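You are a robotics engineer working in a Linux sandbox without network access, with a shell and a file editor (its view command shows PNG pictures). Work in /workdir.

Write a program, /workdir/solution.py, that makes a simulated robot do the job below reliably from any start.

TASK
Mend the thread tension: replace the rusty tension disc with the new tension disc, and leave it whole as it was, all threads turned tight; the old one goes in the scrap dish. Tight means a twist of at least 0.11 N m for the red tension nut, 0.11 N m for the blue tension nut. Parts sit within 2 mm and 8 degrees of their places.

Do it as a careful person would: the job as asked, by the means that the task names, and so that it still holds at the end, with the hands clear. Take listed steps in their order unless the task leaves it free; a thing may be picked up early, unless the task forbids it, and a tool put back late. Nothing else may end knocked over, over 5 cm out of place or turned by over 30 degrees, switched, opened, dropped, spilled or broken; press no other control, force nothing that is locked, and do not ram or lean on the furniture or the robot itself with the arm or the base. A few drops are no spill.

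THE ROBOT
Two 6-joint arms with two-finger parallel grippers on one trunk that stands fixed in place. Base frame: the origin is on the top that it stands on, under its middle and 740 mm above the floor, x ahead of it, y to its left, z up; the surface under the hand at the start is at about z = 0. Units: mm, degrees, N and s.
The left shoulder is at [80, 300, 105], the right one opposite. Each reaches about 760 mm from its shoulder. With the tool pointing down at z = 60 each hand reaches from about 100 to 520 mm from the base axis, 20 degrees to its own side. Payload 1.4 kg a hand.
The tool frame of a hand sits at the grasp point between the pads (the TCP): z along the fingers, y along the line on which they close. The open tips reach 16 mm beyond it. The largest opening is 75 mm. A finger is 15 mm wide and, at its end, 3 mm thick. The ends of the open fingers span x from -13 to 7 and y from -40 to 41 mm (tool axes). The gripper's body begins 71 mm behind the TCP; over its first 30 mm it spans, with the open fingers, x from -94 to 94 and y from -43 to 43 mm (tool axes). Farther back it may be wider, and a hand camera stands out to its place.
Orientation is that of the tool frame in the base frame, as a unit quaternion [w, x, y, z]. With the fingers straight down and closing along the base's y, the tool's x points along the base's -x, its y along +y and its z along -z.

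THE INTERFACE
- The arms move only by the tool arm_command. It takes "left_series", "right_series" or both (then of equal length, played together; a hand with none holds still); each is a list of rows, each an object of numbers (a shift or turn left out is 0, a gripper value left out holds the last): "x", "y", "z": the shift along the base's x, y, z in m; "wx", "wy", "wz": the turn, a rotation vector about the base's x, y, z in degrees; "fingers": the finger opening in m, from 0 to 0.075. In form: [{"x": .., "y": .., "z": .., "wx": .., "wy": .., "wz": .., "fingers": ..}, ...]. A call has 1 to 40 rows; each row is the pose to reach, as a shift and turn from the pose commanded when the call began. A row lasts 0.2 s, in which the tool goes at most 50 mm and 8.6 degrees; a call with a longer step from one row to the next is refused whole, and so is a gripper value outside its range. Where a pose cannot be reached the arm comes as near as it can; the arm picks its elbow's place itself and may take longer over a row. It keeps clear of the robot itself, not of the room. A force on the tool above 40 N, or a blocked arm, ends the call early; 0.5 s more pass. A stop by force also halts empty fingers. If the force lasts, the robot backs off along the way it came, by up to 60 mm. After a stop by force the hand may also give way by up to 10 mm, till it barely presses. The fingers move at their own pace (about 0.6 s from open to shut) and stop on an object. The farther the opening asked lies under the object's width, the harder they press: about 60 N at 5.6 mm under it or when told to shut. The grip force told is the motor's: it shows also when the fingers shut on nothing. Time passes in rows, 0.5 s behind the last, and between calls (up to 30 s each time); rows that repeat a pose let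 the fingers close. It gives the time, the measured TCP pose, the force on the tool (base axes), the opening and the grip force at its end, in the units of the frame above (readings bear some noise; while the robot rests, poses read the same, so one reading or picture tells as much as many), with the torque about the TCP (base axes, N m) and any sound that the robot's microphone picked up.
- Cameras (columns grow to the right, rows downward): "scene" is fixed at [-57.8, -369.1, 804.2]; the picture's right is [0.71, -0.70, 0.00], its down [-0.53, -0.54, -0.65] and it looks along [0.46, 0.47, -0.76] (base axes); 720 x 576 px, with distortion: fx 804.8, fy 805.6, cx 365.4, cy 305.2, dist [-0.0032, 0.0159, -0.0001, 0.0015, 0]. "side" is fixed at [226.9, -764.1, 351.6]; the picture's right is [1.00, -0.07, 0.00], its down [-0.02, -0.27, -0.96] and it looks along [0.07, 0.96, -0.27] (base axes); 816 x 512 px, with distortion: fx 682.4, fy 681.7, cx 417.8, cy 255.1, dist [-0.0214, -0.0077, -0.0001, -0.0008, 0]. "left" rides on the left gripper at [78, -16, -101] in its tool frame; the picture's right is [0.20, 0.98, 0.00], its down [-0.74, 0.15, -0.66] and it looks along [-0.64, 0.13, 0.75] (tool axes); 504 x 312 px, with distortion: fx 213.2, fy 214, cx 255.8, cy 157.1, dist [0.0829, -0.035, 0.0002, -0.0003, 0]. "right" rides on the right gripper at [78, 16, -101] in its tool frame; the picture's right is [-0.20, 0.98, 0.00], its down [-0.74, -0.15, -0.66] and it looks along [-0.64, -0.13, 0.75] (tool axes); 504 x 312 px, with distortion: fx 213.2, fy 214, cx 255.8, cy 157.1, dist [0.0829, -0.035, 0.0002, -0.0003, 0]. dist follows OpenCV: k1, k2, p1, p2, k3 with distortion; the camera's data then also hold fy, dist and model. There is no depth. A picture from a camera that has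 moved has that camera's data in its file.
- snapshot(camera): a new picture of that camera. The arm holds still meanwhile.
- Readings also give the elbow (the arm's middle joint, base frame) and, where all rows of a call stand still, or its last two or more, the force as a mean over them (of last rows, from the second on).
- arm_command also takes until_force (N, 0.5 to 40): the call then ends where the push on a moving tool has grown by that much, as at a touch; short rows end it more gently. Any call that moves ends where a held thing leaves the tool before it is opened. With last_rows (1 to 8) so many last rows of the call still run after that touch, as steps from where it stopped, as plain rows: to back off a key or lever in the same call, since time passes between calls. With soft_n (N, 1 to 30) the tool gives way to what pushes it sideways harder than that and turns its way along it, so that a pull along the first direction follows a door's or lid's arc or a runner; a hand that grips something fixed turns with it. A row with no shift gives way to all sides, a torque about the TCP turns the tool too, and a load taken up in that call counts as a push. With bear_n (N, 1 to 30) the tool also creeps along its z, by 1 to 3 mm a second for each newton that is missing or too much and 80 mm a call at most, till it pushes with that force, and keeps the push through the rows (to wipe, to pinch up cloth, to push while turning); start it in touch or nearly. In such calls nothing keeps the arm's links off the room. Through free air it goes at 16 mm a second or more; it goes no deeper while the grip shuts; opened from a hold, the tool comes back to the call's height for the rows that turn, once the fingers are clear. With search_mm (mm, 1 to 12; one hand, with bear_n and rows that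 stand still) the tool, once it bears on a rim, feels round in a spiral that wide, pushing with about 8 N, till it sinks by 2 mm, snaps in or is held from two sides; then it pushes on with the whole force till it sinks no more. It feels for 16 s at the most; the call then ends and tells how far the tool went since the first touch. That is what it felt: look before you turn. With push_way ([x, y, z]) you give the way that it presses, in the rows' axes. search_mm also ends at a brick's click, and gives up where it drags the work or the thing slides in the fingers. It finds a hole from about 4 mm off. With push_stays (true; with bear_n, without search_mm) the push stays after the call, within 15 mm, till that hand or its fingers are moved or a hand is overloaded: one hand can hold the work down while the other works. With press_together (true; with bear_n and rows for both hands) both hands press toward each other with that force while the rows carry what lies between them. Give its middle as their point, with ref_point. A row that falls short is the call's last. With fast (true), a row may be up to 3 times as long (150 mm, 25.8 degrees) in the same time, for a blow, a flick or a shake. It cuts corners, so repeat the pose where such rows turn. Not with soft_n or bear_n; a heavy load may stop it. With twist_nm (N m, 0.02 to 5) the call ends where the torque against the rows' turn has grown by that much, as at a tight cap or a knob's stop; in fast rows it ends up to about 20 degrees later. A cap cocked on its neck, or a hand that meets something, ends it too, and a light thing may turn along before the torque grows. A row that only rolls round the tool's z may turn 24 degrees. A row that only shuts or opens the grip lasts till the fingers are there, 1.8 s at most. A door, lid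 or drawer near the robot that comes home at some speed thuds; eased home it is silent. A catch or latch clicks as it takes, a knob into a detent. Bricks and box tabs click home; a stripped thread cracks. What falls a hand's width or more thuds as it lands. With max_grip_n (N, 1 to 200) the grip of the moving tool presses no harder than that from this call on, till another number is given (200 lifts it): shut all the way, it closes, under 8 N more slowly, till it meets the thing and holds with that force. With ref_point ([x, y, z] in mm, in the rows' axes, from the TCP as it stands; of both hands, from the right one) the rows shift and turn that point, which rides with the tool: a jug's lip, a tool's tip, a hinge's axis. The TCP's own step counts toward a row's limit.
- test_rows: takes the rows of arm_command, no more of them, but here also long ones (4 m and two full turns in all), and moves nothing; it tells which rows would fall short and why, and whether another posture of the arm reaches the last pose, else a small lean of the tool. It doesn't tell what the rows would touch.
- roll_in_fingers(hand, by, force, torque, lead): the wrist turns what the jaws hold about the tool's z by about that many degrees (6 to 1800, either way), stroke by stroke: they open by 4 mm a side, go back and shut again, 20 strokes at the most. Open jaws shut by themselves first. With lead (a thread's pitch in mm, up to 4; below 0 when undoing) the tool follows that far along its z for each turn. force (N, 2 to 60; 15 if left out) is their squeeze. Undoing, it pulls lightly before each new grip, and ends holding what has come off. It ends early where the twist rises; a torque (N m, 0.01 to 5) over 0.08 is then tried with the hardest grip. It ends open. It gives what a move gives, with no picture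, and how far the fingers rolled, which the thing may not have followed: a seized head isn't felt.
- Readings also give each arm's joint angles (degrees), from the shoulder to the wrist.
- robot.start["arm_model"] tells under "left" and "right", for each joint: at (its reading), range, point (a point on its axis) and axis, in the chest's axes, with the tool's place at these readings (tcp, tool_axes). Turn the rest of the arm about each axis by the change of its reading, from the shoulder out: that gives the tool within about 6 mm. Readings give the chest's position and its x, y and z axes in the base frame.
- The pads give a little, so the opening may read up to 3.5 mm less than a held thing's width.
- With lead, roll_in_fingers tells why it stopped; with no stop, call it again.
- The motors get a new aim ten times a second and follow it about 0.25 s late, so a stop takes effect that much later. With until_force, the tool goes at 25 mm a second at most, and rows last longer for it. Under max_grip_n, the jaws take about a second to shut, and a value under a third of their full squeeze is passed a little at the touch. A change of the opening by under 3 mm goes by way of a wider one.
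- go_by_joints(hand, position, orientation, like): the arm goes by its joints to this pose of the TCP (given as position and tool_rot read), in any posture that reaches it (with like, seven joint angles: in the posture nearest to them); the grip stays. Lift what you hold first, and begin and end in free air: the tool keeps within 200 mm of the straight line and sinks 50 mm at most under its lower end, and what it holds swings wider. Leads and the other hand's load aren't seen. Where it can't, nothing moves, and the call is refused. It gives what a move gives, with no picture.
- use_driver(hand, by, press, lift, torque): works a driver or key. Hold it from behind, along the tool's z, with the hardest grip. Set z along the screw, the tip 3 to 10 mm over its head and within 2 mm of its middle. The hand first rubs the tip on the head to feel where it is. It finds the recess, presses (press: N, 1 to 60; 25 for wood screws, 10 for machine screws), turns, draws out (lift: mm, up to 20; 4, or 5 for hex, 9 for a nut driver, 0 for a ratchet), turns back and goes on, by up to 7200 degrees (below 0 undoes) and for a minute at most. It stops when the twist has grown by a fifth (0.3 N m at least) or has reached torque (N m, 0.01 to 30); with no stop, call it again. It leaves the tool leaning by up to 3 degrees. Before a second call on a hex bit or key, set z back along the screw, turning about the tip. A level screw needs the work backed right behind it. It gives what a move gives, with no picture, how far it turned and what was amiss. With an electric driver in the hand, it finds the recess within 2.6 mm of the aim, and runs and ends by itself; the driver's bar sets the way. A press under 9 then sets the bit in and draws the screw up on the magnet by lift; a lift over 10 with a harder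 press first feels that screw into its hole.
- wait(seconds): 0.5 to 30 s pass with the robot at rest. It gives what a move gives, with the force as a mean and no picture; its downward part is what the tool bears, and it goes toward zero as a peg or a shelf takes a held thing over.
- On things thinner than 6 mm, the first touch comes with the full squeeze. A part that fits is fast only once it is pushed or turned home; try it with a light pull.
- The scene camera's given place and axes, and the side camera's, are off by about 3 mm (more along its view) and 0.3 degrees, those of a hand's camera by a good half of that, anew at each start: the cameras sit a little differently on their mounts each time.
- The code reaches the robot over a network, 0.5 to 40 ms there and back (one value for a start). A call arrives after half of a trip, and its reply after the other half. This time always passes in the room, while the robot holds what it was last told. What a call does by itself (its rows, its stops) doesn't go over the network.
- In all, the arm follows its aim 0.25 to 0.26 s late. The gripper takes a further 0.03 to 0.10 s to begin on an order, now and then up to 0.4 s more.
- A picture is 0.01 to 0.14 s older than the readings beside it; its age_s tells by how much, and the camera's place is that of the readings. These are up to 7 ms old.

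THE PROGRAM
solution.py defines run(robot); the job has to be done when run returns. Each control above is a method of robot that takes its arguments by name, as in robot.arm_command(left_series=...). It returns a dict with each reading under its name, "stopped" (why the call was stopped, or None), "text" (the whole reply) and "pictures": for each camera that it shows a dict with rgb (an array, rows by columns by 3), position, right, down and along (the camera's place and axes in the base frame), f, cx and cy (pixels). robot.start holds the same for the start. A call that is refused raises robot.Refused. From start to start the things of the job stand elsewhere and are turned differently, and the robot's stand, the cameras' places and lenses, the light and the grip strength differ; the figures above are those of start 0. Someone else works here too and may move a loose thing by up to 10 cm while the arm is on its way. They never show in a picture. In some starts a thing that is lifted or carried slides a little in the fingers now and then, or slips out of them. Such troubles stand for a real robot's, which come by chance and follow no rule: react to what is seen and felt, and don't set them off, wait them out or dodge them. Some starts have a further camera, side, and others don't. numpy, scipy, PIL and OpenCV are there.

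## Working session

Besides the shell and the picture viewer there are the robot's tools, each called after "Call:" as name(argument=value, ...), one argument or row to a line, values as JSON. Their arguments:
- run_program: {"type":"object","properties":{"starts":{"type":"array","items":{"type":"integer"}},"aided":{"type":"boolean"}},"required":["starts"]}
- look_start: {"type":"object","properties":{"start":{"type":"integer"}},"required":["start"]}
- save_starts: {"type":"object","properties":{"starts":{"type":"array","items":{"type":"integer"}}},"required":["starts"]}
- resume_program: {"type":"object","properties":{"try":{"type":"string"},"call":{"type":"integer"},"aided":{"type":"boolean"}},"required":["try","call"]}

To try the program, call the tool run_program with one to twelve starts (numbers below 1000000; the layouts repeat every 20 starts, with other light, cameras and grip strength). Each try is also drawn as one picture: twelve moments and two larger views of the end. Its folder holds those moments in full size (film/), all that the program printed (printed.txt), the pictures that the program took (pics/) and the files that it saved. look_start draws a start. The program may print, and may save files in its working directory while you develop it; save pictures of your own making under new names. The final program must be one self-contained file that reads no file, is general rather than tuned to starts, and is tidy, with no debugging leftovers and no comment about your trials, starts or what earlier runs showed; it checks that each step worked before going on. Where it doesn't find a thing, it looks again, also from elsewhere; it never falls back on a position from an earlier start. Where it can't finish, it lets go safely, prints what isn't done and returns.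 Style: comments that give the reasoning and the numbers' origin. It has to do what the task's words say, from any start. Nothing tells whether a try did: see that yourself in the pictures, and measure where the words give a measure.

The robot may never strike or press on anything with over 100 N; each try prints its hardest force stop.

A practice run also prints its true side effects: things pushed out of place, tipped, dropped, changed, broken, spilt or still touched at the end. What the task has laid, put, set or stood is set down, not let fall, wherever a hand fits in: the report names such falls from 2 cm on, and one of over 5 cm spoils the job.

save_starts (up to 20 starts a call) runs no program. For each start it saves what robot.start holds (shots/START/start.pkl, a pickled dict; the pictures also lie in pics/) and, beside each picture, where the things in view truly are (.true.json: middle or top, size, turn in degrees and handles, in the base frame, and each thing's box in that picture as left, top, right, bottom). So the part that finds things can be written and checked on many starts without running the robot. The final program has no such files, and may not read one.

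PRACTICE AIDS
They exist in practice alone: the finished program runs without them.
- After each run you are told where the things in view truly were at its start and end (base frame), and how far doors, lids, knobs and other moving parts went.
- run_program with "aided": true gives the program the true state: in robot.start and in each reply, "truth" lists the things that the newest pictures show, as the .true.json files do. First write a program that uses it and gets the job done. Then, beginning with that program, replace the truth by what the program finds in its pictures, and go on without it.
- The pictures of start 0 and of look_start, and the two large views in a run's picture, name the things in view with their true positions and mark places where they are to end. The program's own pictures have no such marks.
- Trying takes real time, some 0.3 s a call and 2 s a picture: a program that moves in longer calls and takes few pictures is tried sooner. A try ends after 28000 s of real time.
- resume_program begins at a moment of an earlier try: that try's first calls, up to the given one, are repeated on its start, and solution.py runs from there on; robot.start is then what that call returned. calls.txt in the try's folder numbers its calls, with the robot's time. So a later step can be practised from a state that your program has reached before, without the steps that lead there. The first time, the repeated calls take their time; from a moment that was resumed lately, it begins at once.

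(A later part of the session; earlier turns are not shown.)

```bash
cd /workdir && ls -la . src dev runs | head -100 && cat src/a_base.py src/b_vision.py
```

```text
.:
total 80
drwxr-xr-x  8 agent agent  4096 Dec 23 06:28 .
drwxr-xr-x 22 root  root   4096 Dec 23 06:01 ..
drwxr-xr-x  2 agent agent  4096 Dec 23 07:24 dev
drwxr-xr-x  2 agent agent  4096 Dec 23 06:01 pics
drwxr-xr-x 15 agent agent  4096 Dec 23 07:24 runs
drwxr-xr-x 22 agent agent  4096 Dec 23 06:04 shots
-rw-r--r--  1 agent agent 47952 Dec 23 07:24 solution.py
drwxr-xr-x  2 agent agent  4096 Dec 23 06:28 src
drwxr-xr-x  3 agent agent  4096 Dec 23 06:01 start0

dev:
total 108
drwxr-xr-x 2 agent agent 4096 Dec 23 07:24 .
drwxr-xr-x 8 agent agent 4096 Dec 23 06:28 ..
-rw-r--r-- 1 agent agent 1509 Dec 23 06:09 arm0.py
-rw-r--r-- 1 agent agent 3047 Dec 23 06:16 ba.py
-rw-r--r-- 1 agent agent 1780 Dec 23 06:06 base.py
-rw-r--r-- 1 agent agent 3087 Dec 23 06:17 bk.py
-rw-r--r-- 1 agent agent 4129 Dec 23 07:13 dbg.py
-rw-r--r-- 1 agent agent  426 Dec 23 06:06 e1.py
-rw-r--r-- 1 agent agent 1878 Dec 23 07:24 e10.py
-rw-r--r-- 1 agent agent 1040 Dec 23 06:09 e2.py
-rw-r--r-- 1 agent agent 1418 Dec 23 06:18 e3.py
-rw-r--r-- 1 agent agent 1404 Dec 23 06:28 e4.py
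-rw-r--r-- 1 agent agent  621 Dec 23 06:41 e5.py
-rw-r--r-- 1 agent agent 1472 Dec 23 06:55 e6.py
-rw-r--r-- 1 agent agent 1022 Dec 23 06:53 e7.py
-rw-r--r-- 1 agent agent 1632 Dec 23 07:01 e8.py
-rw-r--r-- 1 agent agent 1176 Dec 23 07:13 e9.py
-rw-r--r-- 1 agent agent 3912 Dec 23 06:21 fing.py
-rw-r--r-- 1 agent agent 1319 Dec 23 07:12 gp.py
-rw-r--r-- 1 agent agent 1307 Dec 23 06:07 kin.py
-rw-r--r-- 1 agent agent  465 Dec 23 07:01 mkres.py
-rw-r--r-- 1 agent agent  725 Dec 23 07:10 mont.py
-rw-r--r-- 1 agent agent 1626 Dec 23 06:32 share.py
-rw-r--r-- 1 agent agent 1033 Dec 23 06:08 util.py
-rw-r--r-- 1 agent agent 7149 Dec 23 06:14 vis0.py

runs:
total 60
drwxr-xr-x 15 agent agent 4096 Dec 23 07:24 .
drwxr-xr-x  8 agent agent 4096 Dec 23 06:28 ..
drwxr-xr-x  4 agent agent 4096 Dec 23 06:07 002_start0
drwxr-xr-x  4 agent agent 4096 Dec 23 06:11 003_start13
drwxr-xr-x  4 agent agent 4096 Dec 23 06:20 004_start13
drwxr-xr-x  4 agent agent 4096 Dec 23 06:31 005_start13
drwxr-xr-x  4 agent agent 4096 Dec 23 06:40 006_start13
drwxr-xr-x  4 agent agent 4096 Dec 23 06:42 007_start13
drwxr-xr-x  4 agent agent 4096 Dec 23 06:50 008_start13
drwxr-xr-x  4 agent agent 4096 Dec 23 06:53 009_start13
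drwxr-xr-x  4 agent agent 4096 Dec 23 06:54 010_start13
drwxr-xr-x  4 agent agent 4096 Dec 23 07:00 011_start13
drwxr-xr-x  4 agent agent 4096 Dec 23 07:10 012_start13
drwxr-xr-x  4 agent agent 4096 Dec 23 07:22 013_start13
drwxr-xr-x  4 agent agent 4096 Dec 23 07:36 014_start13

src:
total 48
drwxr-xr-x 2 agent agent  4096 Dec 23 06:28 .
drwxr-xr-x 8 agent agent  4096 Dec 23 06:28 ..
-rw-r--r-- 1 agent agent   917 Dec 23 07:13 a_base.py
-rw-r--r-- 1 agent agent 15367 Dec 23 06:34 b_vision.py
-rw-r--r-- 1 agent agent  6860 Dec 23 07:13 c_arm.py
-rw-r--r-- 1 agent agent 10103 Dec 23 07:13 d_hand.py
import cv2
import numpy as np
from scipy.spatial.distance import cdist
from scipy.spatial.transform import Rotation

# ---------------------------------------------------------------- geometry

UP = np.array([0.0, 0.0, 1.0])


class Trouble(Exception):
    """A step did not work, and trying it again did not help."""


def turn(vector):
    """Rotation matrix of a rotation vector in degrees."""
    return cv2.Rodrigues(np.radians(np.asarray(vector, float)))[0]


def turn_of(matrix):
    """Rotation vector, in degrees, of a rotation matrix."""
    return Rotation.from_matrix(matrix).as_rotvec(degrees=True)


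def upright(yaw):
    """Tool axes with the fingers down and the camera looking out along yaw."""
    return turn(yaw * UP) @ np.diag([-1.0, 1.0, -1.0])


def heading(vector):
    return float(np.degrees(np.arctan2(vector[1], vector[0])))


def length(vector):
    return float(np.linalg.norm(vector))


# ---------------------------------------------------------------- outlines
# An outline is a row of points on a thing's silhouette, each with its tangent
# and its outward direction. Sizes were measured in calibrated pictures, as the
# edges appear there (rounded corners make them a little smaller than drawn).

# Weights of R, G and B that make the inside of an outline the brighter side.
BRIGHT, DARK = (0.33, 0.34, 0.33), (0, -1, 0)
RED, BLUE = (1, -1, 0), (-1, 0, 1)
WOOD, NOT_WOOD = (1, 0, -1), (-1, 0, 1)
WOOD_ON_GREEN = (1, -0.5, -0.5)

# Block frame: x from the red post to the blue one, origin on the table.
RED_POST, BLUE_POST = np.array([-45.0, 0.0]), np.array([45.0, 0.0])
RED_DOT, BLUE_DOT = np.array([-45.0, -28.0]), np.array([45.0, -28.0])
DOT_Z, NUT_Z = 29.3, 101.0
# Tray frame: two rows of four pegs, 60 mm by 70 mm apart.
PEGS = [np.array([x, y]) for y in (-35.0, 35.0) for x in (-90.0, -30.0, 30.0, 90.0)]
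TIP = 15.05                  # the fingers' flat ends, along the tool's z


def circle(centre, radius, count):
    angle = (np.arange(count) + 0.5) * 2 * np.pi / count
    out = np.c_[np.cos(angle), np.sin(angle)]
    return centre + radius * out, out


def rectangle(half_x, half_y, corner, rounded=False):
    """Points about 4 mm apart; sharp corners are left out."""
    points, outs = [], []
    along_x = np.linspace(-1, 1, int(half_x / 2)) * (half_x - corner - 1)
    along_y = np.linspace(-1, 1, int(half_y / 2)) * (half_y - corner - 1)
    for side in (1, -1):
        points += [(x, side * half_y) for x in along_x] + [(side * half_x, y) for y in along_y]
        outs += [(0, side)] * len(along_x) + [(side, 0)] * len(along_y)
    if rounded:
        arc, out = circle(np.zeros(2), corner, 24)
        points += list(arc + np.sign(out) * [half_x - corner, half_y - corner])
        outs += list(out)
    return np.array(points, float), np.array(outs, float)


def prism(shape, near_z, far_z, eye):
    """Seen from above, an upright prism ends at its foot on the near side, at its top beyond."""
    points, out = shape
    near = ((eye[:2] - points) * out).sum(1) > 0
    zero = np.zeros(len(points))
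    return (np.c_[points, np.where(near, near_z, far_z)],
            np.c_[-out[:, 1], out[:, 0], zero], np.c_[out, zero])


def flanks(centre, radius, low, high, eye, count):
    """The two upright silhouette lines of a cylinder."""
    to_eye = eye[:2] - centre
    spread = np.arccos(min(1.0, radius / length(to_eye)))
    angle = np.repeat(np.arctan2(to_eye[1], to_eye[0]) + np.array([spread, -spread]), count)
    out = np.c_[np.cos(angle), np.sin(angle), 0 * angle]
    z = np.tile(low + (high - low) * (np.arange(count) + 0.5) / count, 2)
    return np.c_[centre + radius * out[:, :2], z], np.tile(UP, (2 * count, 1)), out


def in_line_of_sight(points, eye, centre, radius, low, high):
    """Which points have this upright cylinder before or behind them."""
    ray = eye - points
    ends = np.sort(np.clip((np.array([[low], [high]]) - points[:, 2]) / ray[:, 2], -1e3, 1), 0)
    nearest = ((centre - points[:, :2]) * ray[:, :2]).sum(1) / (ray[:, :2] ** 2).sum(1)
    along = np.clip(nearest, ends[0], ends[1])[:, None]
    return np.linalg.norm(points[:, :2] + along * ray[:, :2] - centre, axis=1) < radius


class Outlines:
    """All outline points of a thing that are clear of its own other bodies."""

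    def __init__(self, lines, bodies, eye):
        # lines: (kind, colour weights, outline, index of the body it belongs to)
        counts = [len(line[2][0]) for line in lines]
        points, tangents, outs = (np.vstack([line[2][i] for line in lines]) for i in range(3))
        kinds, weights, owners = (np.repeat([line[i] for line in lines], counts, 0) for i in (0, 1, 3))
        clear = np.ones(len(points), bool)
        for index, body in enumerate(bodies):
            clear &= (owners == index) | ~in_line_of_sight(points, eye, *body)
        self.points, self.tangents, self.outs = points[clear], tangents[clear], outs[clear]
        self.kinds, self.weights = kinds[clear], weights[clear]


def block_outlines(eye, red_nut_on):
    lines = [("plate", BRIGHT, prism(rectangle(87.9, 37.85, 12.3, True), 22.0, 28.0, eye), -1)]
    bodies = []
    for post, dot, colour in ((RED_POST, RED_DOT, RED), (BLUE_POST, BLUE_DOT, BLUE)):
        lines.append(("dot", colour, prism(circle(dot, 4.62, 20), DOT_Z, DOT_Z, eye), -1))
        # The stack, the wire thread guide behind it, and the nut.
        bodies += [(post, 17.5, 28, 75), (post, 12, 75, 93), (post + [0, 30], 5, 28, 58),
                   (post, 13.5, 92, 107)]
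        if red_nut_on or colour is BLUE:
            own = len(bodies) - 1
            lines += [("nut", colour, prism(circle(post, 12.04, 36), 95.9, 105.7, eye), own),
                      ("nut", colour, flanks(post, 12.04, 95.9, 105.7, eye, 3), own)]
    return Outlines(lines, bodies, eye)


def tray_outlines(eye, taken):
    lines = [("rim", WOOD_ON_GREEN, prism(rectangle(124.85, 69.95, 3), 0.7, 9.05, eye), -1),
             ("floor", NOT_WOOD, prism(rectangle(120.35, 65.25, 8), 9.05, 6.35, eye), -1)]
    bodies = []
    for index, peg in enumerate(PEGS):
        own = len(bodies)
        bodies.append((peg, 9, 6, 20))
        if index in taken:
            bodies.append((peg, 17.5, 19, 20 + max(12, taken[index])))
            continue
        bodies.append((peg, 3.8, 20, 32))
        lines += [("peg", WOOD, prism(circle(peg, 7.4, 20), 6.35, 19.25, eye), own),
                  ("peg", WOOD, flanks(peg, 7.4, 6.35, 19.25, eye, 4), own),
                  ("pin", WOOD, prism(circle(peg, 2.23, 10), 19.25, 30.3, eye), own + 1)]
    return Outlines(lines, bodies, eye)


def finger_outlines(opening):
    """Tool frame. Per edge: its ends (y counted from the pad), points, outward direction."""
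    edges = [((-28.79, 0.82, -12), (-8.39, 0.09, 11), 14, (-0.8, 0, 0.6)),
             ((-3, 0.25, TIP), (4, 0.25, TIP), 6, (0, 0, 1)),
             ((6.07, 0.6, TIP), (6.07, 1.4, TIP), 3, (0.7, 0, 0.7)),
             ((6.8, 2.9, 13), (6.9, 6.56, -8), 14, (0, 1, 0))]
    lines = []
    for mirror in np.array([[1, 1, 1], [1, -1, 1]]):
        for first, last, count, out in edges:
            points = (np.linspace(first, last, count) + [0, opening / 2, 0]) * mirror
            tangent = (points[-1] - points[0]) / length(points[-1] - points[0])
            outline = points, np.tile(tangent, (count, 1)), np.tile(out * mirror, (count, 1))
            lines.append(("finger", DARK, outline, -1))
    return Outlines(lines, [], None)


def finger_hulls(opening):
    """Corners of the convex pieces of the two fingers, in the tool frame."""
    pieces = ([(6, 0, 15), (-4, 0, 15), (7, 3, 14), (7, 6.5, -8), (-29, 0, -12)],
              [(7, 6.5, -8), (-29, 0, -12), (-50, 0, -42), (10, 0, -72), (10, 22, -50), (10, 23, -72)])
    return [(np.array(piece) + [0, opening / 2, 0]) * [1, side, 1]
            for piece in pieces for side in (1, -1)]


# ---------------------------------------------------------------- pictures

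class Picture:
    """A picture of the hand's camera, with its colour cast taken out."""

    def __init__(self, data):
        self.data = data
        rgb = data["rgb"].astype(np.float32)
        # The gripper's body is neutral grey and always fills the bottom middle.
        grey = np.median(rgb[285:305, 170:290].reshape(-1, 3), 0)
        self.rgb = rgb * (grey.mean() / grey)
        self.height, self.width = rgb.shape[:2]
        self.covered = np.zeros(rgb.shape[:2], np.uint8)
        self.covered[240:, 90:440] = 1

    def pixels(self, points):
        """Pixels of points given in the camera's axes."""
        k1, k2, p1, p2 = self.data["dist"][:4]
        depth = np.maximum(points[..., 2], 1e-3)
        x, y = points[..., 0] / depth, points[..., 1] / depth
        r2 = np.minimum(x * x + y * y, 2.5)       # the lens model holds only inside the picture
        scale = 1 + k1 * r2 + k2 * r2 * r2
        u = x * scale + 2 * p1 * x * y + p2 * (r2 + 2 * x * x)
        v = y * scale + p1 * (r2 + 2 * y * y) + 2 * p2 * x * y
        return np.stack([self.data["cx"] + self.data["f"] * u, self.data["cy"] + self.data["fy"] * v], -1)

    def on_plane(self, pixel, camera, z):
        """Where a pixel's ray meets the level plane z."""
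        data = self.data
        lens = np.array([[data["f"], 0, data["cx"]], [0, data["fy"], data["cy"]], [0, 0, 1]])
        flat = cv2.undistortPoints(np.array([[pixel]], float), lens, np.array(data["dist"]))[0, 0]
        eye, axes = camera
        ray = axes @ np.r_[flat, 1]
        return eye + ray * (z - eye[2]) / min(ray[2], -1e-3)

    def cover(self, points):
        """Mark the hull of these points (camera axes) as hiding what lies behind."""
        hull = cv2.convexHull(np.round(self.pixels(points)).astype(np.int32))
        cv2.fillConvexPoly(self.covered, hull, 1)
        cv2.polylines(self.covered, [hull], True, 1, 7)

    def shows(self, points, pixels, behind_fingers=True):
        u, v = pixels[..., 0], pixels[..., 1]
        inside = ((points[..., 2] > 20) & (u > 4) & (u < self.width - 5) & (v > 4) & (v < self.height - 5))
        if behind_fingers:
            inside &= self.covered[np.clip(v, 0, self.height - 1).astype(int),
                                   np.clip(u, 0, self.width - 1).astype(int)] == 0
        return inside

    def sample(self, pixels, image=None):
        pixels = np.clip(pixels, -10, 1000).astype(np.float32)
        return cv2.remap(self.rgb if image is None else image, pixels[..., 0], pixels[..., 1],
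                         cv2.INTER_LINEAR, borderMode=cv2.BORDER_REPLICATE)

    def mask(self, colour):
        """Pixels of one of the job's plain colours, by ratios that shading leaves alone."""
        r, g, b = np.moveaxis(cv2.GaussianBlur(self.rgb, (0, 0), 0.8), -1, 0) + 5
        found = {"red": (r > 1.9 * g) & (r > 1.9 * b) & (g < 1.35 * b),
                 "blue": (b > 1.4 * r) & (b > 1.2 * g),
                 "wood": (r > 1.4 * b) & (r - g > 0.25 * (r - b)) & (r - g < 0.65 * (r - b)),
                 "green": (g > 1.12 * r) & (g > 1.08 * b)}[colour]
        return (found & (self.covered == 0)).astype(np.uint8)

    def from_above(self, image, camera, z, grid):
        """An image laid onto the plane z at the grid's x and y; zero where it shows nothing."""
        eye, axes = camera
        points = (np.dstack([grid, np.full(grid.shape[:2], z)]) - eye) @ axes
        pixels = self.pixels(points)
        return self.sample(pixels, image.astype(np.float32)) * self.shows(points, pixels)

    def edges(self, outlines, camera, reach, behind_fingers=True):
        """Seek each outline point's edge along its normal, up to reach pixels either way.

        Gives which points are in view, the edges' pixels, the normals, and the
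        steps in colour (zero where there is no edge).
        """
        eye, axes = camera
        points = (outlines.points - eye) @ axes
        pixels = self.pixels(points)
        along = self.pixels(points + 0.1 * outlines.tangents @ axes) - pixels
        along /= np.maximum(np.linalg.norm(along, axis=1), 1e-9)[:, None]
        normals = np.c_[along[:, 1], -along[:, 0]]
        outward = self.pixels(points + 0.1 * outlines.outs @ axes) - pixels
        normals *= np.sign((normals * outward).sum(1))[:, None]
        seen = self.shows(points, pixels, behind_fingers)

        steps = np.arange(-reach - 2, reach + 2.01, 0.5)
        line = pixels[:, None] + steps[None, :, None] * normals[:, None]
        colours = sum(self.sample(line + side * along[:, None]) for side in (-0.8, 0, 0.8)) / 3
        value = (colours * outlines.weights[:, None]).sum(-1)
        drop = (value[:, :-4] + value[:, 1:-3] - value[:, 3:-1] - value[:, 4:]) / 2
        steps = steps[2:-2]
        nearness = 1 - 0.3 * (steps[1:-1] / (reach + 1)) ** 2
        best, rows = np.argmax(drop[:, 1:-1] * nearness, 1) + 1, np.arange(len(drop))
        before, peak, after = (drop[rows, best + i] for i in (-1, 0, 1))
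        bend = np.minimum(before - 2 * peak + after, -1e-6)
        offsets = steps[best] + 0.5 * np.clip(0.5 * (before - after) / bend, -1, 1)
        found = seen & (peak > 5) & (peak >= before) & (peak >= after)     # grain stays under 5
        return seen, pixels + offsets[:, None] * normals, normals, peak * found


# ---------------------------------------------------------------- first guesses

CELL = 2.5
TABLE_GRID = np.dstack(np.meshgrid(np.arange(0, 560, CELL), np.arange(-420, 620, CELL), indexing="ij"))


def guess_block(picture, camera):
    """Poses (x, y, yaw) that put a red and a blue blob on the nuts or the dots, best first."""
    marks = {}
    for colour, post, dot in (("red", RED_POST, RED_DOT), ("blue", BLUE_POST, BLUE_DOT)):
        marks[colour] = []
        _, _, stats, centres = cv2.connectedComponentsWithStats(picture.mask(colour))
        for area, centre in zip(stats[1:, 4], centres[1:]):
            for own, z, face in ((post, NUT_Z, 560.0), (dot, DOT_Z, 55.0)):      # mm^2 seen aslant
                place = picture.on_plane(centre, camera, z)
                depth = (place - camera[0]) @ camera[1][:, 2]
                misfit = abs(np.log(area * (depth / picture.data["f"]) ** 2 / face))
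                if misfit < 1 and area > 8:
                    marks[colour].append((own, place[:2], misfit))
    guesses = []
    for red_own, red, red_misfit in marks["red"]:
        for blue_own, blue, blue_misfit in marks["blue"]:
            stretch = abs(length(blue - red) - length(blue_own - red_own))
            if stretch < 20:             # a camera 6 degrees off stretches the pair that much
                yaw = heading(blue - red) - heading(blue_own - red_own)
                middle = (red + blue) / 2 - turn(yaw * UP)[:2, :2] @ (red_own + blue_own) / 2
                misfit = stretch / 10 + red_misfit + blue_misfit + 2 * (red_own[1] != blue_own[1])
                guesses.append((misfit, np.r_[middle, (yaw + 270) % 360 - 270]))
    return [pose for _, pose in sorted(guesses, key=lambda guess: guess[0])[:4]]


def guess_tray(picture, camera):
    """Poses that lay the rim and pegs on wood colour, and the floor on no table green."""
    wood = cv2.GaussianBlur(picture.from_above(picture.mask("wood"), camera, 11, TABLE_GRID), (0, 0), 1.5)
    green = picture.from_above(picture.mask("green"), camera, 11, TABLE_GRID)
    if wood.sum() * CELL ** 2 < 1200:           # less than a third of the rim
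        return []
    span = np.arange(-150, 151, CELL)
    patch = np.dstack(np.meshgrid(span, span, indexing="ij"))
    guesses = []
    for yaw in range(-180, 0, 4):               # the tray looks the same after half a turn
        own = patch @ turn(yaw * UP)[:2, :2]
        edge = np.maximum(np.abs(own[..., 0]) - 122, np.abs(own[..., 1]) - 67)
        pegs = np.min([np.linalg.norm(own - peg, axis=-1) for peg in PEGS], 0)
        wooden = ((np.abs(edge) < 5) | (pegs < 10)).astype(np.float32)
        score = (cv2.filter2D(wood, -1, wooden, borderType=cv2.BORDER_CONSTANT)
                 - 0.3 * cv2.filter2D(green, -1, (edge < -6).astype(np.float32), borderType=cv2.BORDER_CONSTANT))
        best = np.unravel_index(np.argmax(score), score.shape)
        guesses.append((-score[best], np.r_[TABLE_GRID[best], yaw]))
    return [pose for _, pose in sorted(guesses, key=lambda guess: guess[0])[:3]]
```

```bash
cd /workdir && cat src/c_arm.py src/d_hand.py
```

```text
# ---------------------------------------------------------------- the arm, as its motors read it

# Half the width of each joint's friction band in degrees, from stepping it to and fro.
FRICTION = np.array([0.3, 0.7, 0.5, 0.45, 0.3, 0.4])
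# A dying shake, in friction bands, leaves every joint in the middle of its band.
SHAKE = (2.4, -2.1, 1.8, -1.5, 1.2, -0.9, 0.6, -0.3, 0)


class Arm:
    """Kinematics and rows of one arm."""

    def __init__(self, robot, side):
        self.robot, self.side = robot, side
        model = robot.start["arm_model"][side]
        self.real = [i for i, (low, high) in enumerate(model["range"]) if high > low]
        chest, axes = np.array(robot.start["chest position"]), np.array(robot.start["chest axes"])
        self.home = np.array(model["at"])[self.real]
        self.limits = np.array(model["range"])[self.real]
        self.points = np.array(model["point"])[self.real] @ axes + chest
        self.axes = np.array(model["axis"])[self.real] @ axes
        self.axes /= np.linalg.norm(self.axes, axis=1)[:, None]
        self.home_pose = (np.array(model["tcp"]) @ axes + chest,
                          Rotation.from_matrix(axes.T @ np.array(model["tool_axes"]).T).as_matrix())
        self.take(robot.start)
        self.aim = self.joints.copy()          # where the arm is meant to be
        self.command = self.joints.copy()      # what it is told, to get it there
        self.way = np.zeros(6)                 # which way each joint went last, -1 to 1
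        self.stops = []                        # (joints, way, command - joints) in free air

    def forward(self, joints):
        """TCP, tool axes, and the Jacobian (mm and degrees per degree)."""
        rotation, shift, points, axes = np.eye(3), np.zeros(3), [], []
        for point, axis, angle in zip(self.points, self.axes, joints - self.home):
            points.append(rotation @ point + shift)
            axes.append(rotation @ axis)
            step = turn(axis * angle)
            shift = shift + rotation @ (point - step @ point)
            rotation = rotation @ step
        tcp, axes = rotation @ self.home_pose[0] + shift, np.array(axes)
        jacobian = np.vstack([np.radians(np.cross(axes, tcp - np.array(points))).T, axes.T])
        return tcp, rotation @ self.home_pose[1], jacobian

    def inverse(self, tcp, tool, near):
        """Joint angles for a pose, or None if it is too far away."""
        joints = np.array(near, float)
        for _ in range(50):
            place, axes, jacobian = self.forward(joints)
            error = np.r_[tcp - place, turn_of(tool @ axes.T)]
            if np.abs(error).max() < 0.005:
                return joints
            step = np.linalg.solve(jacobian.T @ jacobian + 1e-4 * np.eye(6), jacobian.T @ error)
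            joints += step * min(1, 15 / np.abs(step).max())
        return None

    def take(self, reply):
        """Keep a reply's readings. The TCP reads finer than the joints, so they come from it."""
        self.reply = reply
        w, x, y, z = reply[self.side + "_tool_rot"]
        coarse = np.array(reply[self.side + "_joint angles"])[self.real]
        place, axes, jacobian = self.forward(coarse)
        error = np.r_[reply[self.side + "_position"] - place,
                      turn_of(Rotation.from_quat([x, y, z, w]).as_matrix() @ axes.T)]
        self.joints = coarse + np.linalg.solve(jacobian.T @ jacobian + 1e-3 * np.eye(6), jacobian.T @ error)
        self.opening = reply[self.side + "_opening"]
        self.grip = reply[self.side + "_finger_force"]
        self.force = np.array(reply[self.side + "_wrist_force"])

    def leads(self, postures, ways):
        """How far the command must lie beyond each posture: the sag, and the friction the way each
        joint goes. Both change smoothly with posture, so they are regressed on the stops so far."""
        leads = ways * FRICTION
        if self.stops:
            at, went, lead = map(np.array, zip(*self.stops[-150:]))
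            near = np.exp(-cdist(np.vstack([at, postures]), at, "sqeuclidean") / (2 * 50 ** 2))
            for joint in range(6):
                # Spreads in degrees: sag 0.5 + 0.6 by posture, friction 0.2 + 0.1, a stop's own 0.1 to 0.16.
                both = np.outer(np.r_[went[:, joint], ways[:, joint]], went[:, joint])
                kernel = 0.5 ** 2 + 0.6 ** 2 * near + both * (0.2 ** 2 + 0.1 ** 2 * near)
                scatter = np.diag((0.1 + 0.06 * np.abs(went[:, joint])) ** 2)
                leads[:, joint] += kernel[len(at):] @ np.linalg.solve(
                    kernel[:len(at)] + scatter, lead[:, joint] - went[:, joint] * FRICTION[joint])
        return leads

    def play(self, path, opening=None, shake=(), free=True, **options):
        """Go through joint angles, one set a row, then shake. False if a call ended early.

        With free, the move ends in free air, so that where it ends tells about sag and friction.
        """
        ways = [self.way]
        for before, joints in zip([self.aim] + path, path):
            ways.append(np.clip(ways[-1] + 8 * (joints - before), -1, 1))
        postures = np.array(path + path[-1:] * len(shake))
        ways = np.array(ways[1:] + [np.zeros(6)] * len(shake))
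        commands = postures + self.leads(postures, ways)
        commands[len(path):] += np.outer(shake, FRICTION)
        for first in range(0, len(commands), 40):
            origin, origin_axes, _ = self.forward(self.command)
            rows = []
            for command in commands[first:first + 40]:
                tcp, axes, _ = self.forward(command)
                values = np.r_[(tcp - origin) / 1000, turn_of(axes @ origin_axes.T)]
                rows.append(dict(zip(("x", "y", "z", "wx", "wy", "wz"), map(float, values))))
                if opening is not None:
                    rows[-1]["fingers"] = float(opening) / 1000
            self.take(self.robot.arm_command(**{self.side + "_series": rows}, **options))
            if self.reply["stopped"] or any("out of reach" in key for key in self.reply):
                self.lose_count()
                return False
            self.command = command
        self.aim, self.way = postures[-1], ways[-1]
        if free:
            self.stops.append((self.joints, self.way, self.command - self.joints))
        return True

    def lose_count(self):
        """The robot has changed the command by itself, so what was learnt about it is void."""
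        self.aim, self.command = self.joints.copy(), self.joints.copy()
        self.way, self.stops = np.zeros(6), []

    def swing(self, joints, **options):
        """Turn all joints evenly to these angles, 3 degrees a row (under 35 mm at full stretch)."""
        count = int(np.abs(joints - self.aim).max() / 3) + 1
        return self.play(list(np.linspace(self.aim, joints, count + 1)[1:]), **options)


# ---------------------------------------------------------------- the hand, where it truly is

# The left camera on its mount, in the tool frame (task sheet, to more digits from the pictures' data).
MOUNT_PLACE = np.array([77.73, -16.25, -101.82])
MOUNT_AXES = turn([-34.340, -27.958, 74.724])

# The filter's state: what the joints' readings are off by, how three joints sag under the arm's
# weight, a shift and turn of the tool that these do not explain, the camera's seat on its mount,
# and x, y and yaw of the block and of the tray.
OFFSET, SAG, REST, SEAT = slice(0, 6), slice(6, 9), slice(9, 15), slice(15, 21)
PLACE = {"block": slice(21, 24), "tray": slice(24, 27)}
REST_SPREAD = np.array([0.7] * 3 + [0.25] * 3)      # mm, degrees: left over when many views are fitted
SPREAD = np.r_[2, 1.5, 1.5, 3, 3, 2, [0.7] * 3, REST_SPREAD, [1.5] * 3, [0.15] * 3, [30, 30, 15] * 2]
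EDGE_NOISE = 0.45            # pixels: three times an edge's scatter, as neighbours err alike


class Hand:
    """The left hand. A Kalman filter over its pictures tells where it and the things truly are."""

    def __init__(self, robot):
        self.robot, self.arm = robot, Arm(robot, "left")
        self.state = np.zeros(len(SPREAD))
        self.state[SAG] = -0.8, -0.3, -0.3
        self.covariance = np.diag(SPREAD ** 2)
        self.last_view = self.arm.joints
        self.known = set()           # things whose place the state holds
        self.red_nut_on = True
        self.taken = {}              # peg: height of what lies on it
        self.load = None             # corners of the held part, in the tool frame

    # -- poses

    def bend(self, joints, state):
        """True minus read joint angles. A joint's share in lifting the TCP stands for its load."""
        bend = state[OFFSET].copy()
        bend[1:4] += state[SAG] * self.arm.forward(joints)[2][2, 1:4] / 5
        return bend

    def pose(self, state=None, joints=None):
        state = self.state if state is None else state
        joints = self.arm.joints if joints is None else joints
        tcp, tool, _ = self.arm.forward(joints + self.bend(joints, state))
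        return tcp + state[REST][:3], turn(state[REST][3:]) @ tool

    def joints_for(self, tcp, tool, near=None):
        """Read joint angles for a true pose. Where the wrist would come within 3 degrees of its
        end, or the elbow would straighten, the tool leans outward about the fingertips instead."""
        near = self.arm.aim if near is None else near
        rest = self.state[REST]
        tips = tcp + TIP * tool[:, 2] - rest[:3]
        outward = np.cross(tips - self.arm.points[0], UP)
        for lean in np.r_[0:12:0.5, 12:70:2]:
            leaning = turn(lean * outward / length(outward)) @ turn(-rest[3:]) @ tool
            joints = self.arm.inverse(tips - TIP * leaning[:, 2], leaning, near)
            if joints is not None:
                joints = joints - self.bend(joints - self.bend(joints, self.state), self.state)
                margin = np.minimum(joints - self.arm.limits[:, 0], self.arm.limits[:, 1] - joints)
                if margin.min() > 3 and margin[2] > 20:
                    return joints
        raise Trouble("a place is out of the arm's reach")

    def mount(self, state=None):
        seat = (self.state if state is None else state)[SEAT]
        return MOUNT_PLACE + seat[:3], MOUNT_AXES @ turn(seat[3:])

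    def camera(self, frame=None, state=None):
        """The camera's place and axes: in the base frame, a thing's, or that of the "fingers"."""
        state = self.state if state is None else state
        eye, axes = self.mount(state)
        if frame == "fingers":
            return eye, axes
        tcp, tool = self.pose(state)
        eye, axes = tcp + tool @ eye, tool @ axes
        if frame is None:
            return eye, axes
        x, y, yaw = state[PLACE[frame]]
        back = turn(-yaw * UP)
        return back @ (eye - [x, y, 0]), back @ axes

    def point(self, thing, own, z):
        """A point of the block or the tray, in the base frame."""
        x, y, yaw = self.state[PLACE[thing]]
        return turn(yaw * UP) @ np.r_[own, z] + [x, y, 0]

    # -- looking

    def snap(self):
        picture = Picture(self.robot.snapshot(camera="left")["pictures"]["left"])
        eye, axes = self.mount()
        for hull in finger_hulls(self.arm.opening) + ([] if self.load is None else [self.load]):
            picture.cover((hull - eye) @ axes)
        # The unexplained rest is new after some 25 degrees of travel, and a little so at every view.
        keep = 0.96 * np.exp(-length(self.arm.joints - self.last_view) / 25)
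        self.last_view = self.arm.joints
        self.state[REST] *= keep
        self.covariance[REST] *= keep
        self.covariance[:, REST] *= keep
        self.covariance[REST, REST] += np.diag((1 - keep ** 2) * REST_SPREAD ** 2)
        return picture

    def outlines(self, thing, eye):
        if thing == "fingers":
            return finger_outlines(self.arm.opening)
        return block_outlines(eye, self.red_nut_on) if thing == "block" else tray_outlines(eye, self.taken)

    def fit(self, picture, thing, prior, covariance, reaches):
        """Pull a thing's outlines onto the picture's edges.

        Gives the share of its visible points that then lie on an edge, how many
        those are, and the new state and covariance.
        """
        state, size = prior.copy(), len(prior)
        certainty = np.linalg.inv(covariance)
        for reach in reaches:
            eye, axes = self.camera(thing, state)
            moved = [self.camera(thing, state + step) for step in 0.01 * np.eye(size)]
            camera_by_state = np.array([np.r_[(e - eye) @ axes, np.radians(turn_of(axes.T @ a))]
                                        for e, a in moved]).T / 0.01
            outlines = self.outlines(thing, eye)
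            seen, edges, normals, steps = picture.edges(outlines, (eye, axes), reach, thing != "fingers")
            found = steps > 0
            if found.sum() < 30:
                return 0.0, 0, prior, covariance
            points, normals = (outlines.points[found] - eye) @ axes, normals[found]
            pixels = picture.pixels(points)
            gaps = ((edges[found] - pixels) * normals).sum(1)
            slope = np.stack([((picture.pixels(points + step) - pixels) * normals).sum(1) / 0.01
                              for step in 0.01 * np.eye(3)], 1)
            # Blur fattens or thins each kind of outline by some 0.2 pixels: one more unknown each.
            kinds = outlines.kinds[found][:, None] == np.unique(outlines.kinds[found])
            design = np.c_[np.c_[-slope, np.cross(slope, points)] @ camera_by_state, kinds]
            pull = np.r_[certainty @ (prior - state), np.zeros(kinds.shape[1])]
            left = gaps
            for scale in reach / np.array([2, 4, 6, 8]) + 0.1:       # stray edges count ever less
                weights = np.minimum(steps[found] / 20, 1) ** 2 / (1 + (left / scale) ** 2) / EDGE_NOISE ** 2
                normal = design.T @ (design * weights[:, None])
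                normal[:size, :size] += certainty
                normal[size:, size:] += np.eye(kinds.shape[1]) / 0.2 ** 2
                change = np.linalg.solve(normal, design.T @ (weights * gaps) + pull)
                left = gaps - design @ change
            state = state + change[:size]
        on_edge = int((np.abs(left) < 0.8).sum())
        return on_edge / seen.sum(), on_edge, state, np.linalg.inv(normal)[:size, :size]

    def track(self, picture, thing):
        """Update the state from a thing that is about where it was. False if it is not."""
        share, count, state, covariance = self.fit(picture, thing, self.state, self.covariance, (7, 4, 2, 2))
        if share < 0.65 or count < 45:
            return False
        self.state, self.covariance = state, covariance
        return True

    def recognise(self, picture, thing):
        """Find a thing anywhere in the picture."""
        place = PLACE[thing]
        covariance = self.covariance.copy()
        covariance[place], covariance[:, place] = 0, 0
        covariance[place, place] = np.diag(SPREAD[place] ** 2)
        for guess in (guess_block if thing == "block" else guess_tray)(picture, self.camera()):
            prior = self.state.copy()
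            prior[place] = guess
            share, count, state, after = self.fit(picture, thing, prior, covariance, (12, 10, 8, 6, 4, 3, 2, 2))
            if share > 0.72 and count > 120:
                self.state, self.covariance = state, after
                self.known.add(thing)
                return True
        return False

    # -- moving

    def line(self, tcp, tool, step):
        """Joint angles along the straight way to a pose, at most step mm and 7 degrees a row."""
        origin, origin_tool = self.pose(joints=self.arm.aim)
        swing = turn_of(tool @ origin_tool.T)
        count = int(max(length(tcp - origin) / step, length(swing) / 7)) + 1
        path = [self.arm.aim]
        for share in np.arange(1, count + 1) / count:
            path.append(self.joints_for(origin + share * (tcp - origin), turn(share * swing) @ origin_tool, path[-1]))
        return path[1:]

    def go(self, tcp, tool, step=30, **options):
        return self.arm.play(self.line(tcp, tool, step), **options)

    def roll(self, tcp, yaw, step=18, **options):
        """Turn the upright tool about itself to this yaw."""
        origin, tool = self.pose(joints=self.arm.aim)
        middle = heading(origin - self.arm.points[0])
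        first = middle + (heading(-tool[:, 0]) - middle + 180) % 360 - 180
        count = int(abs(yaw - first) / step) + 1
        path = [self.arm.aim]
        for share in np.arange(1, count + 1) / count:
            path.append(self.joints_for(origin + share * (tcp - origin), upright(first + share * (yaw - first)), path[-1]))
        return self.arm.play(path[1:], fast=step > 8, **options)

    def set_fingers(self, opening, **options):
        self.arm.play([self.arm.aim], opening=opening, free=False, **options)
```

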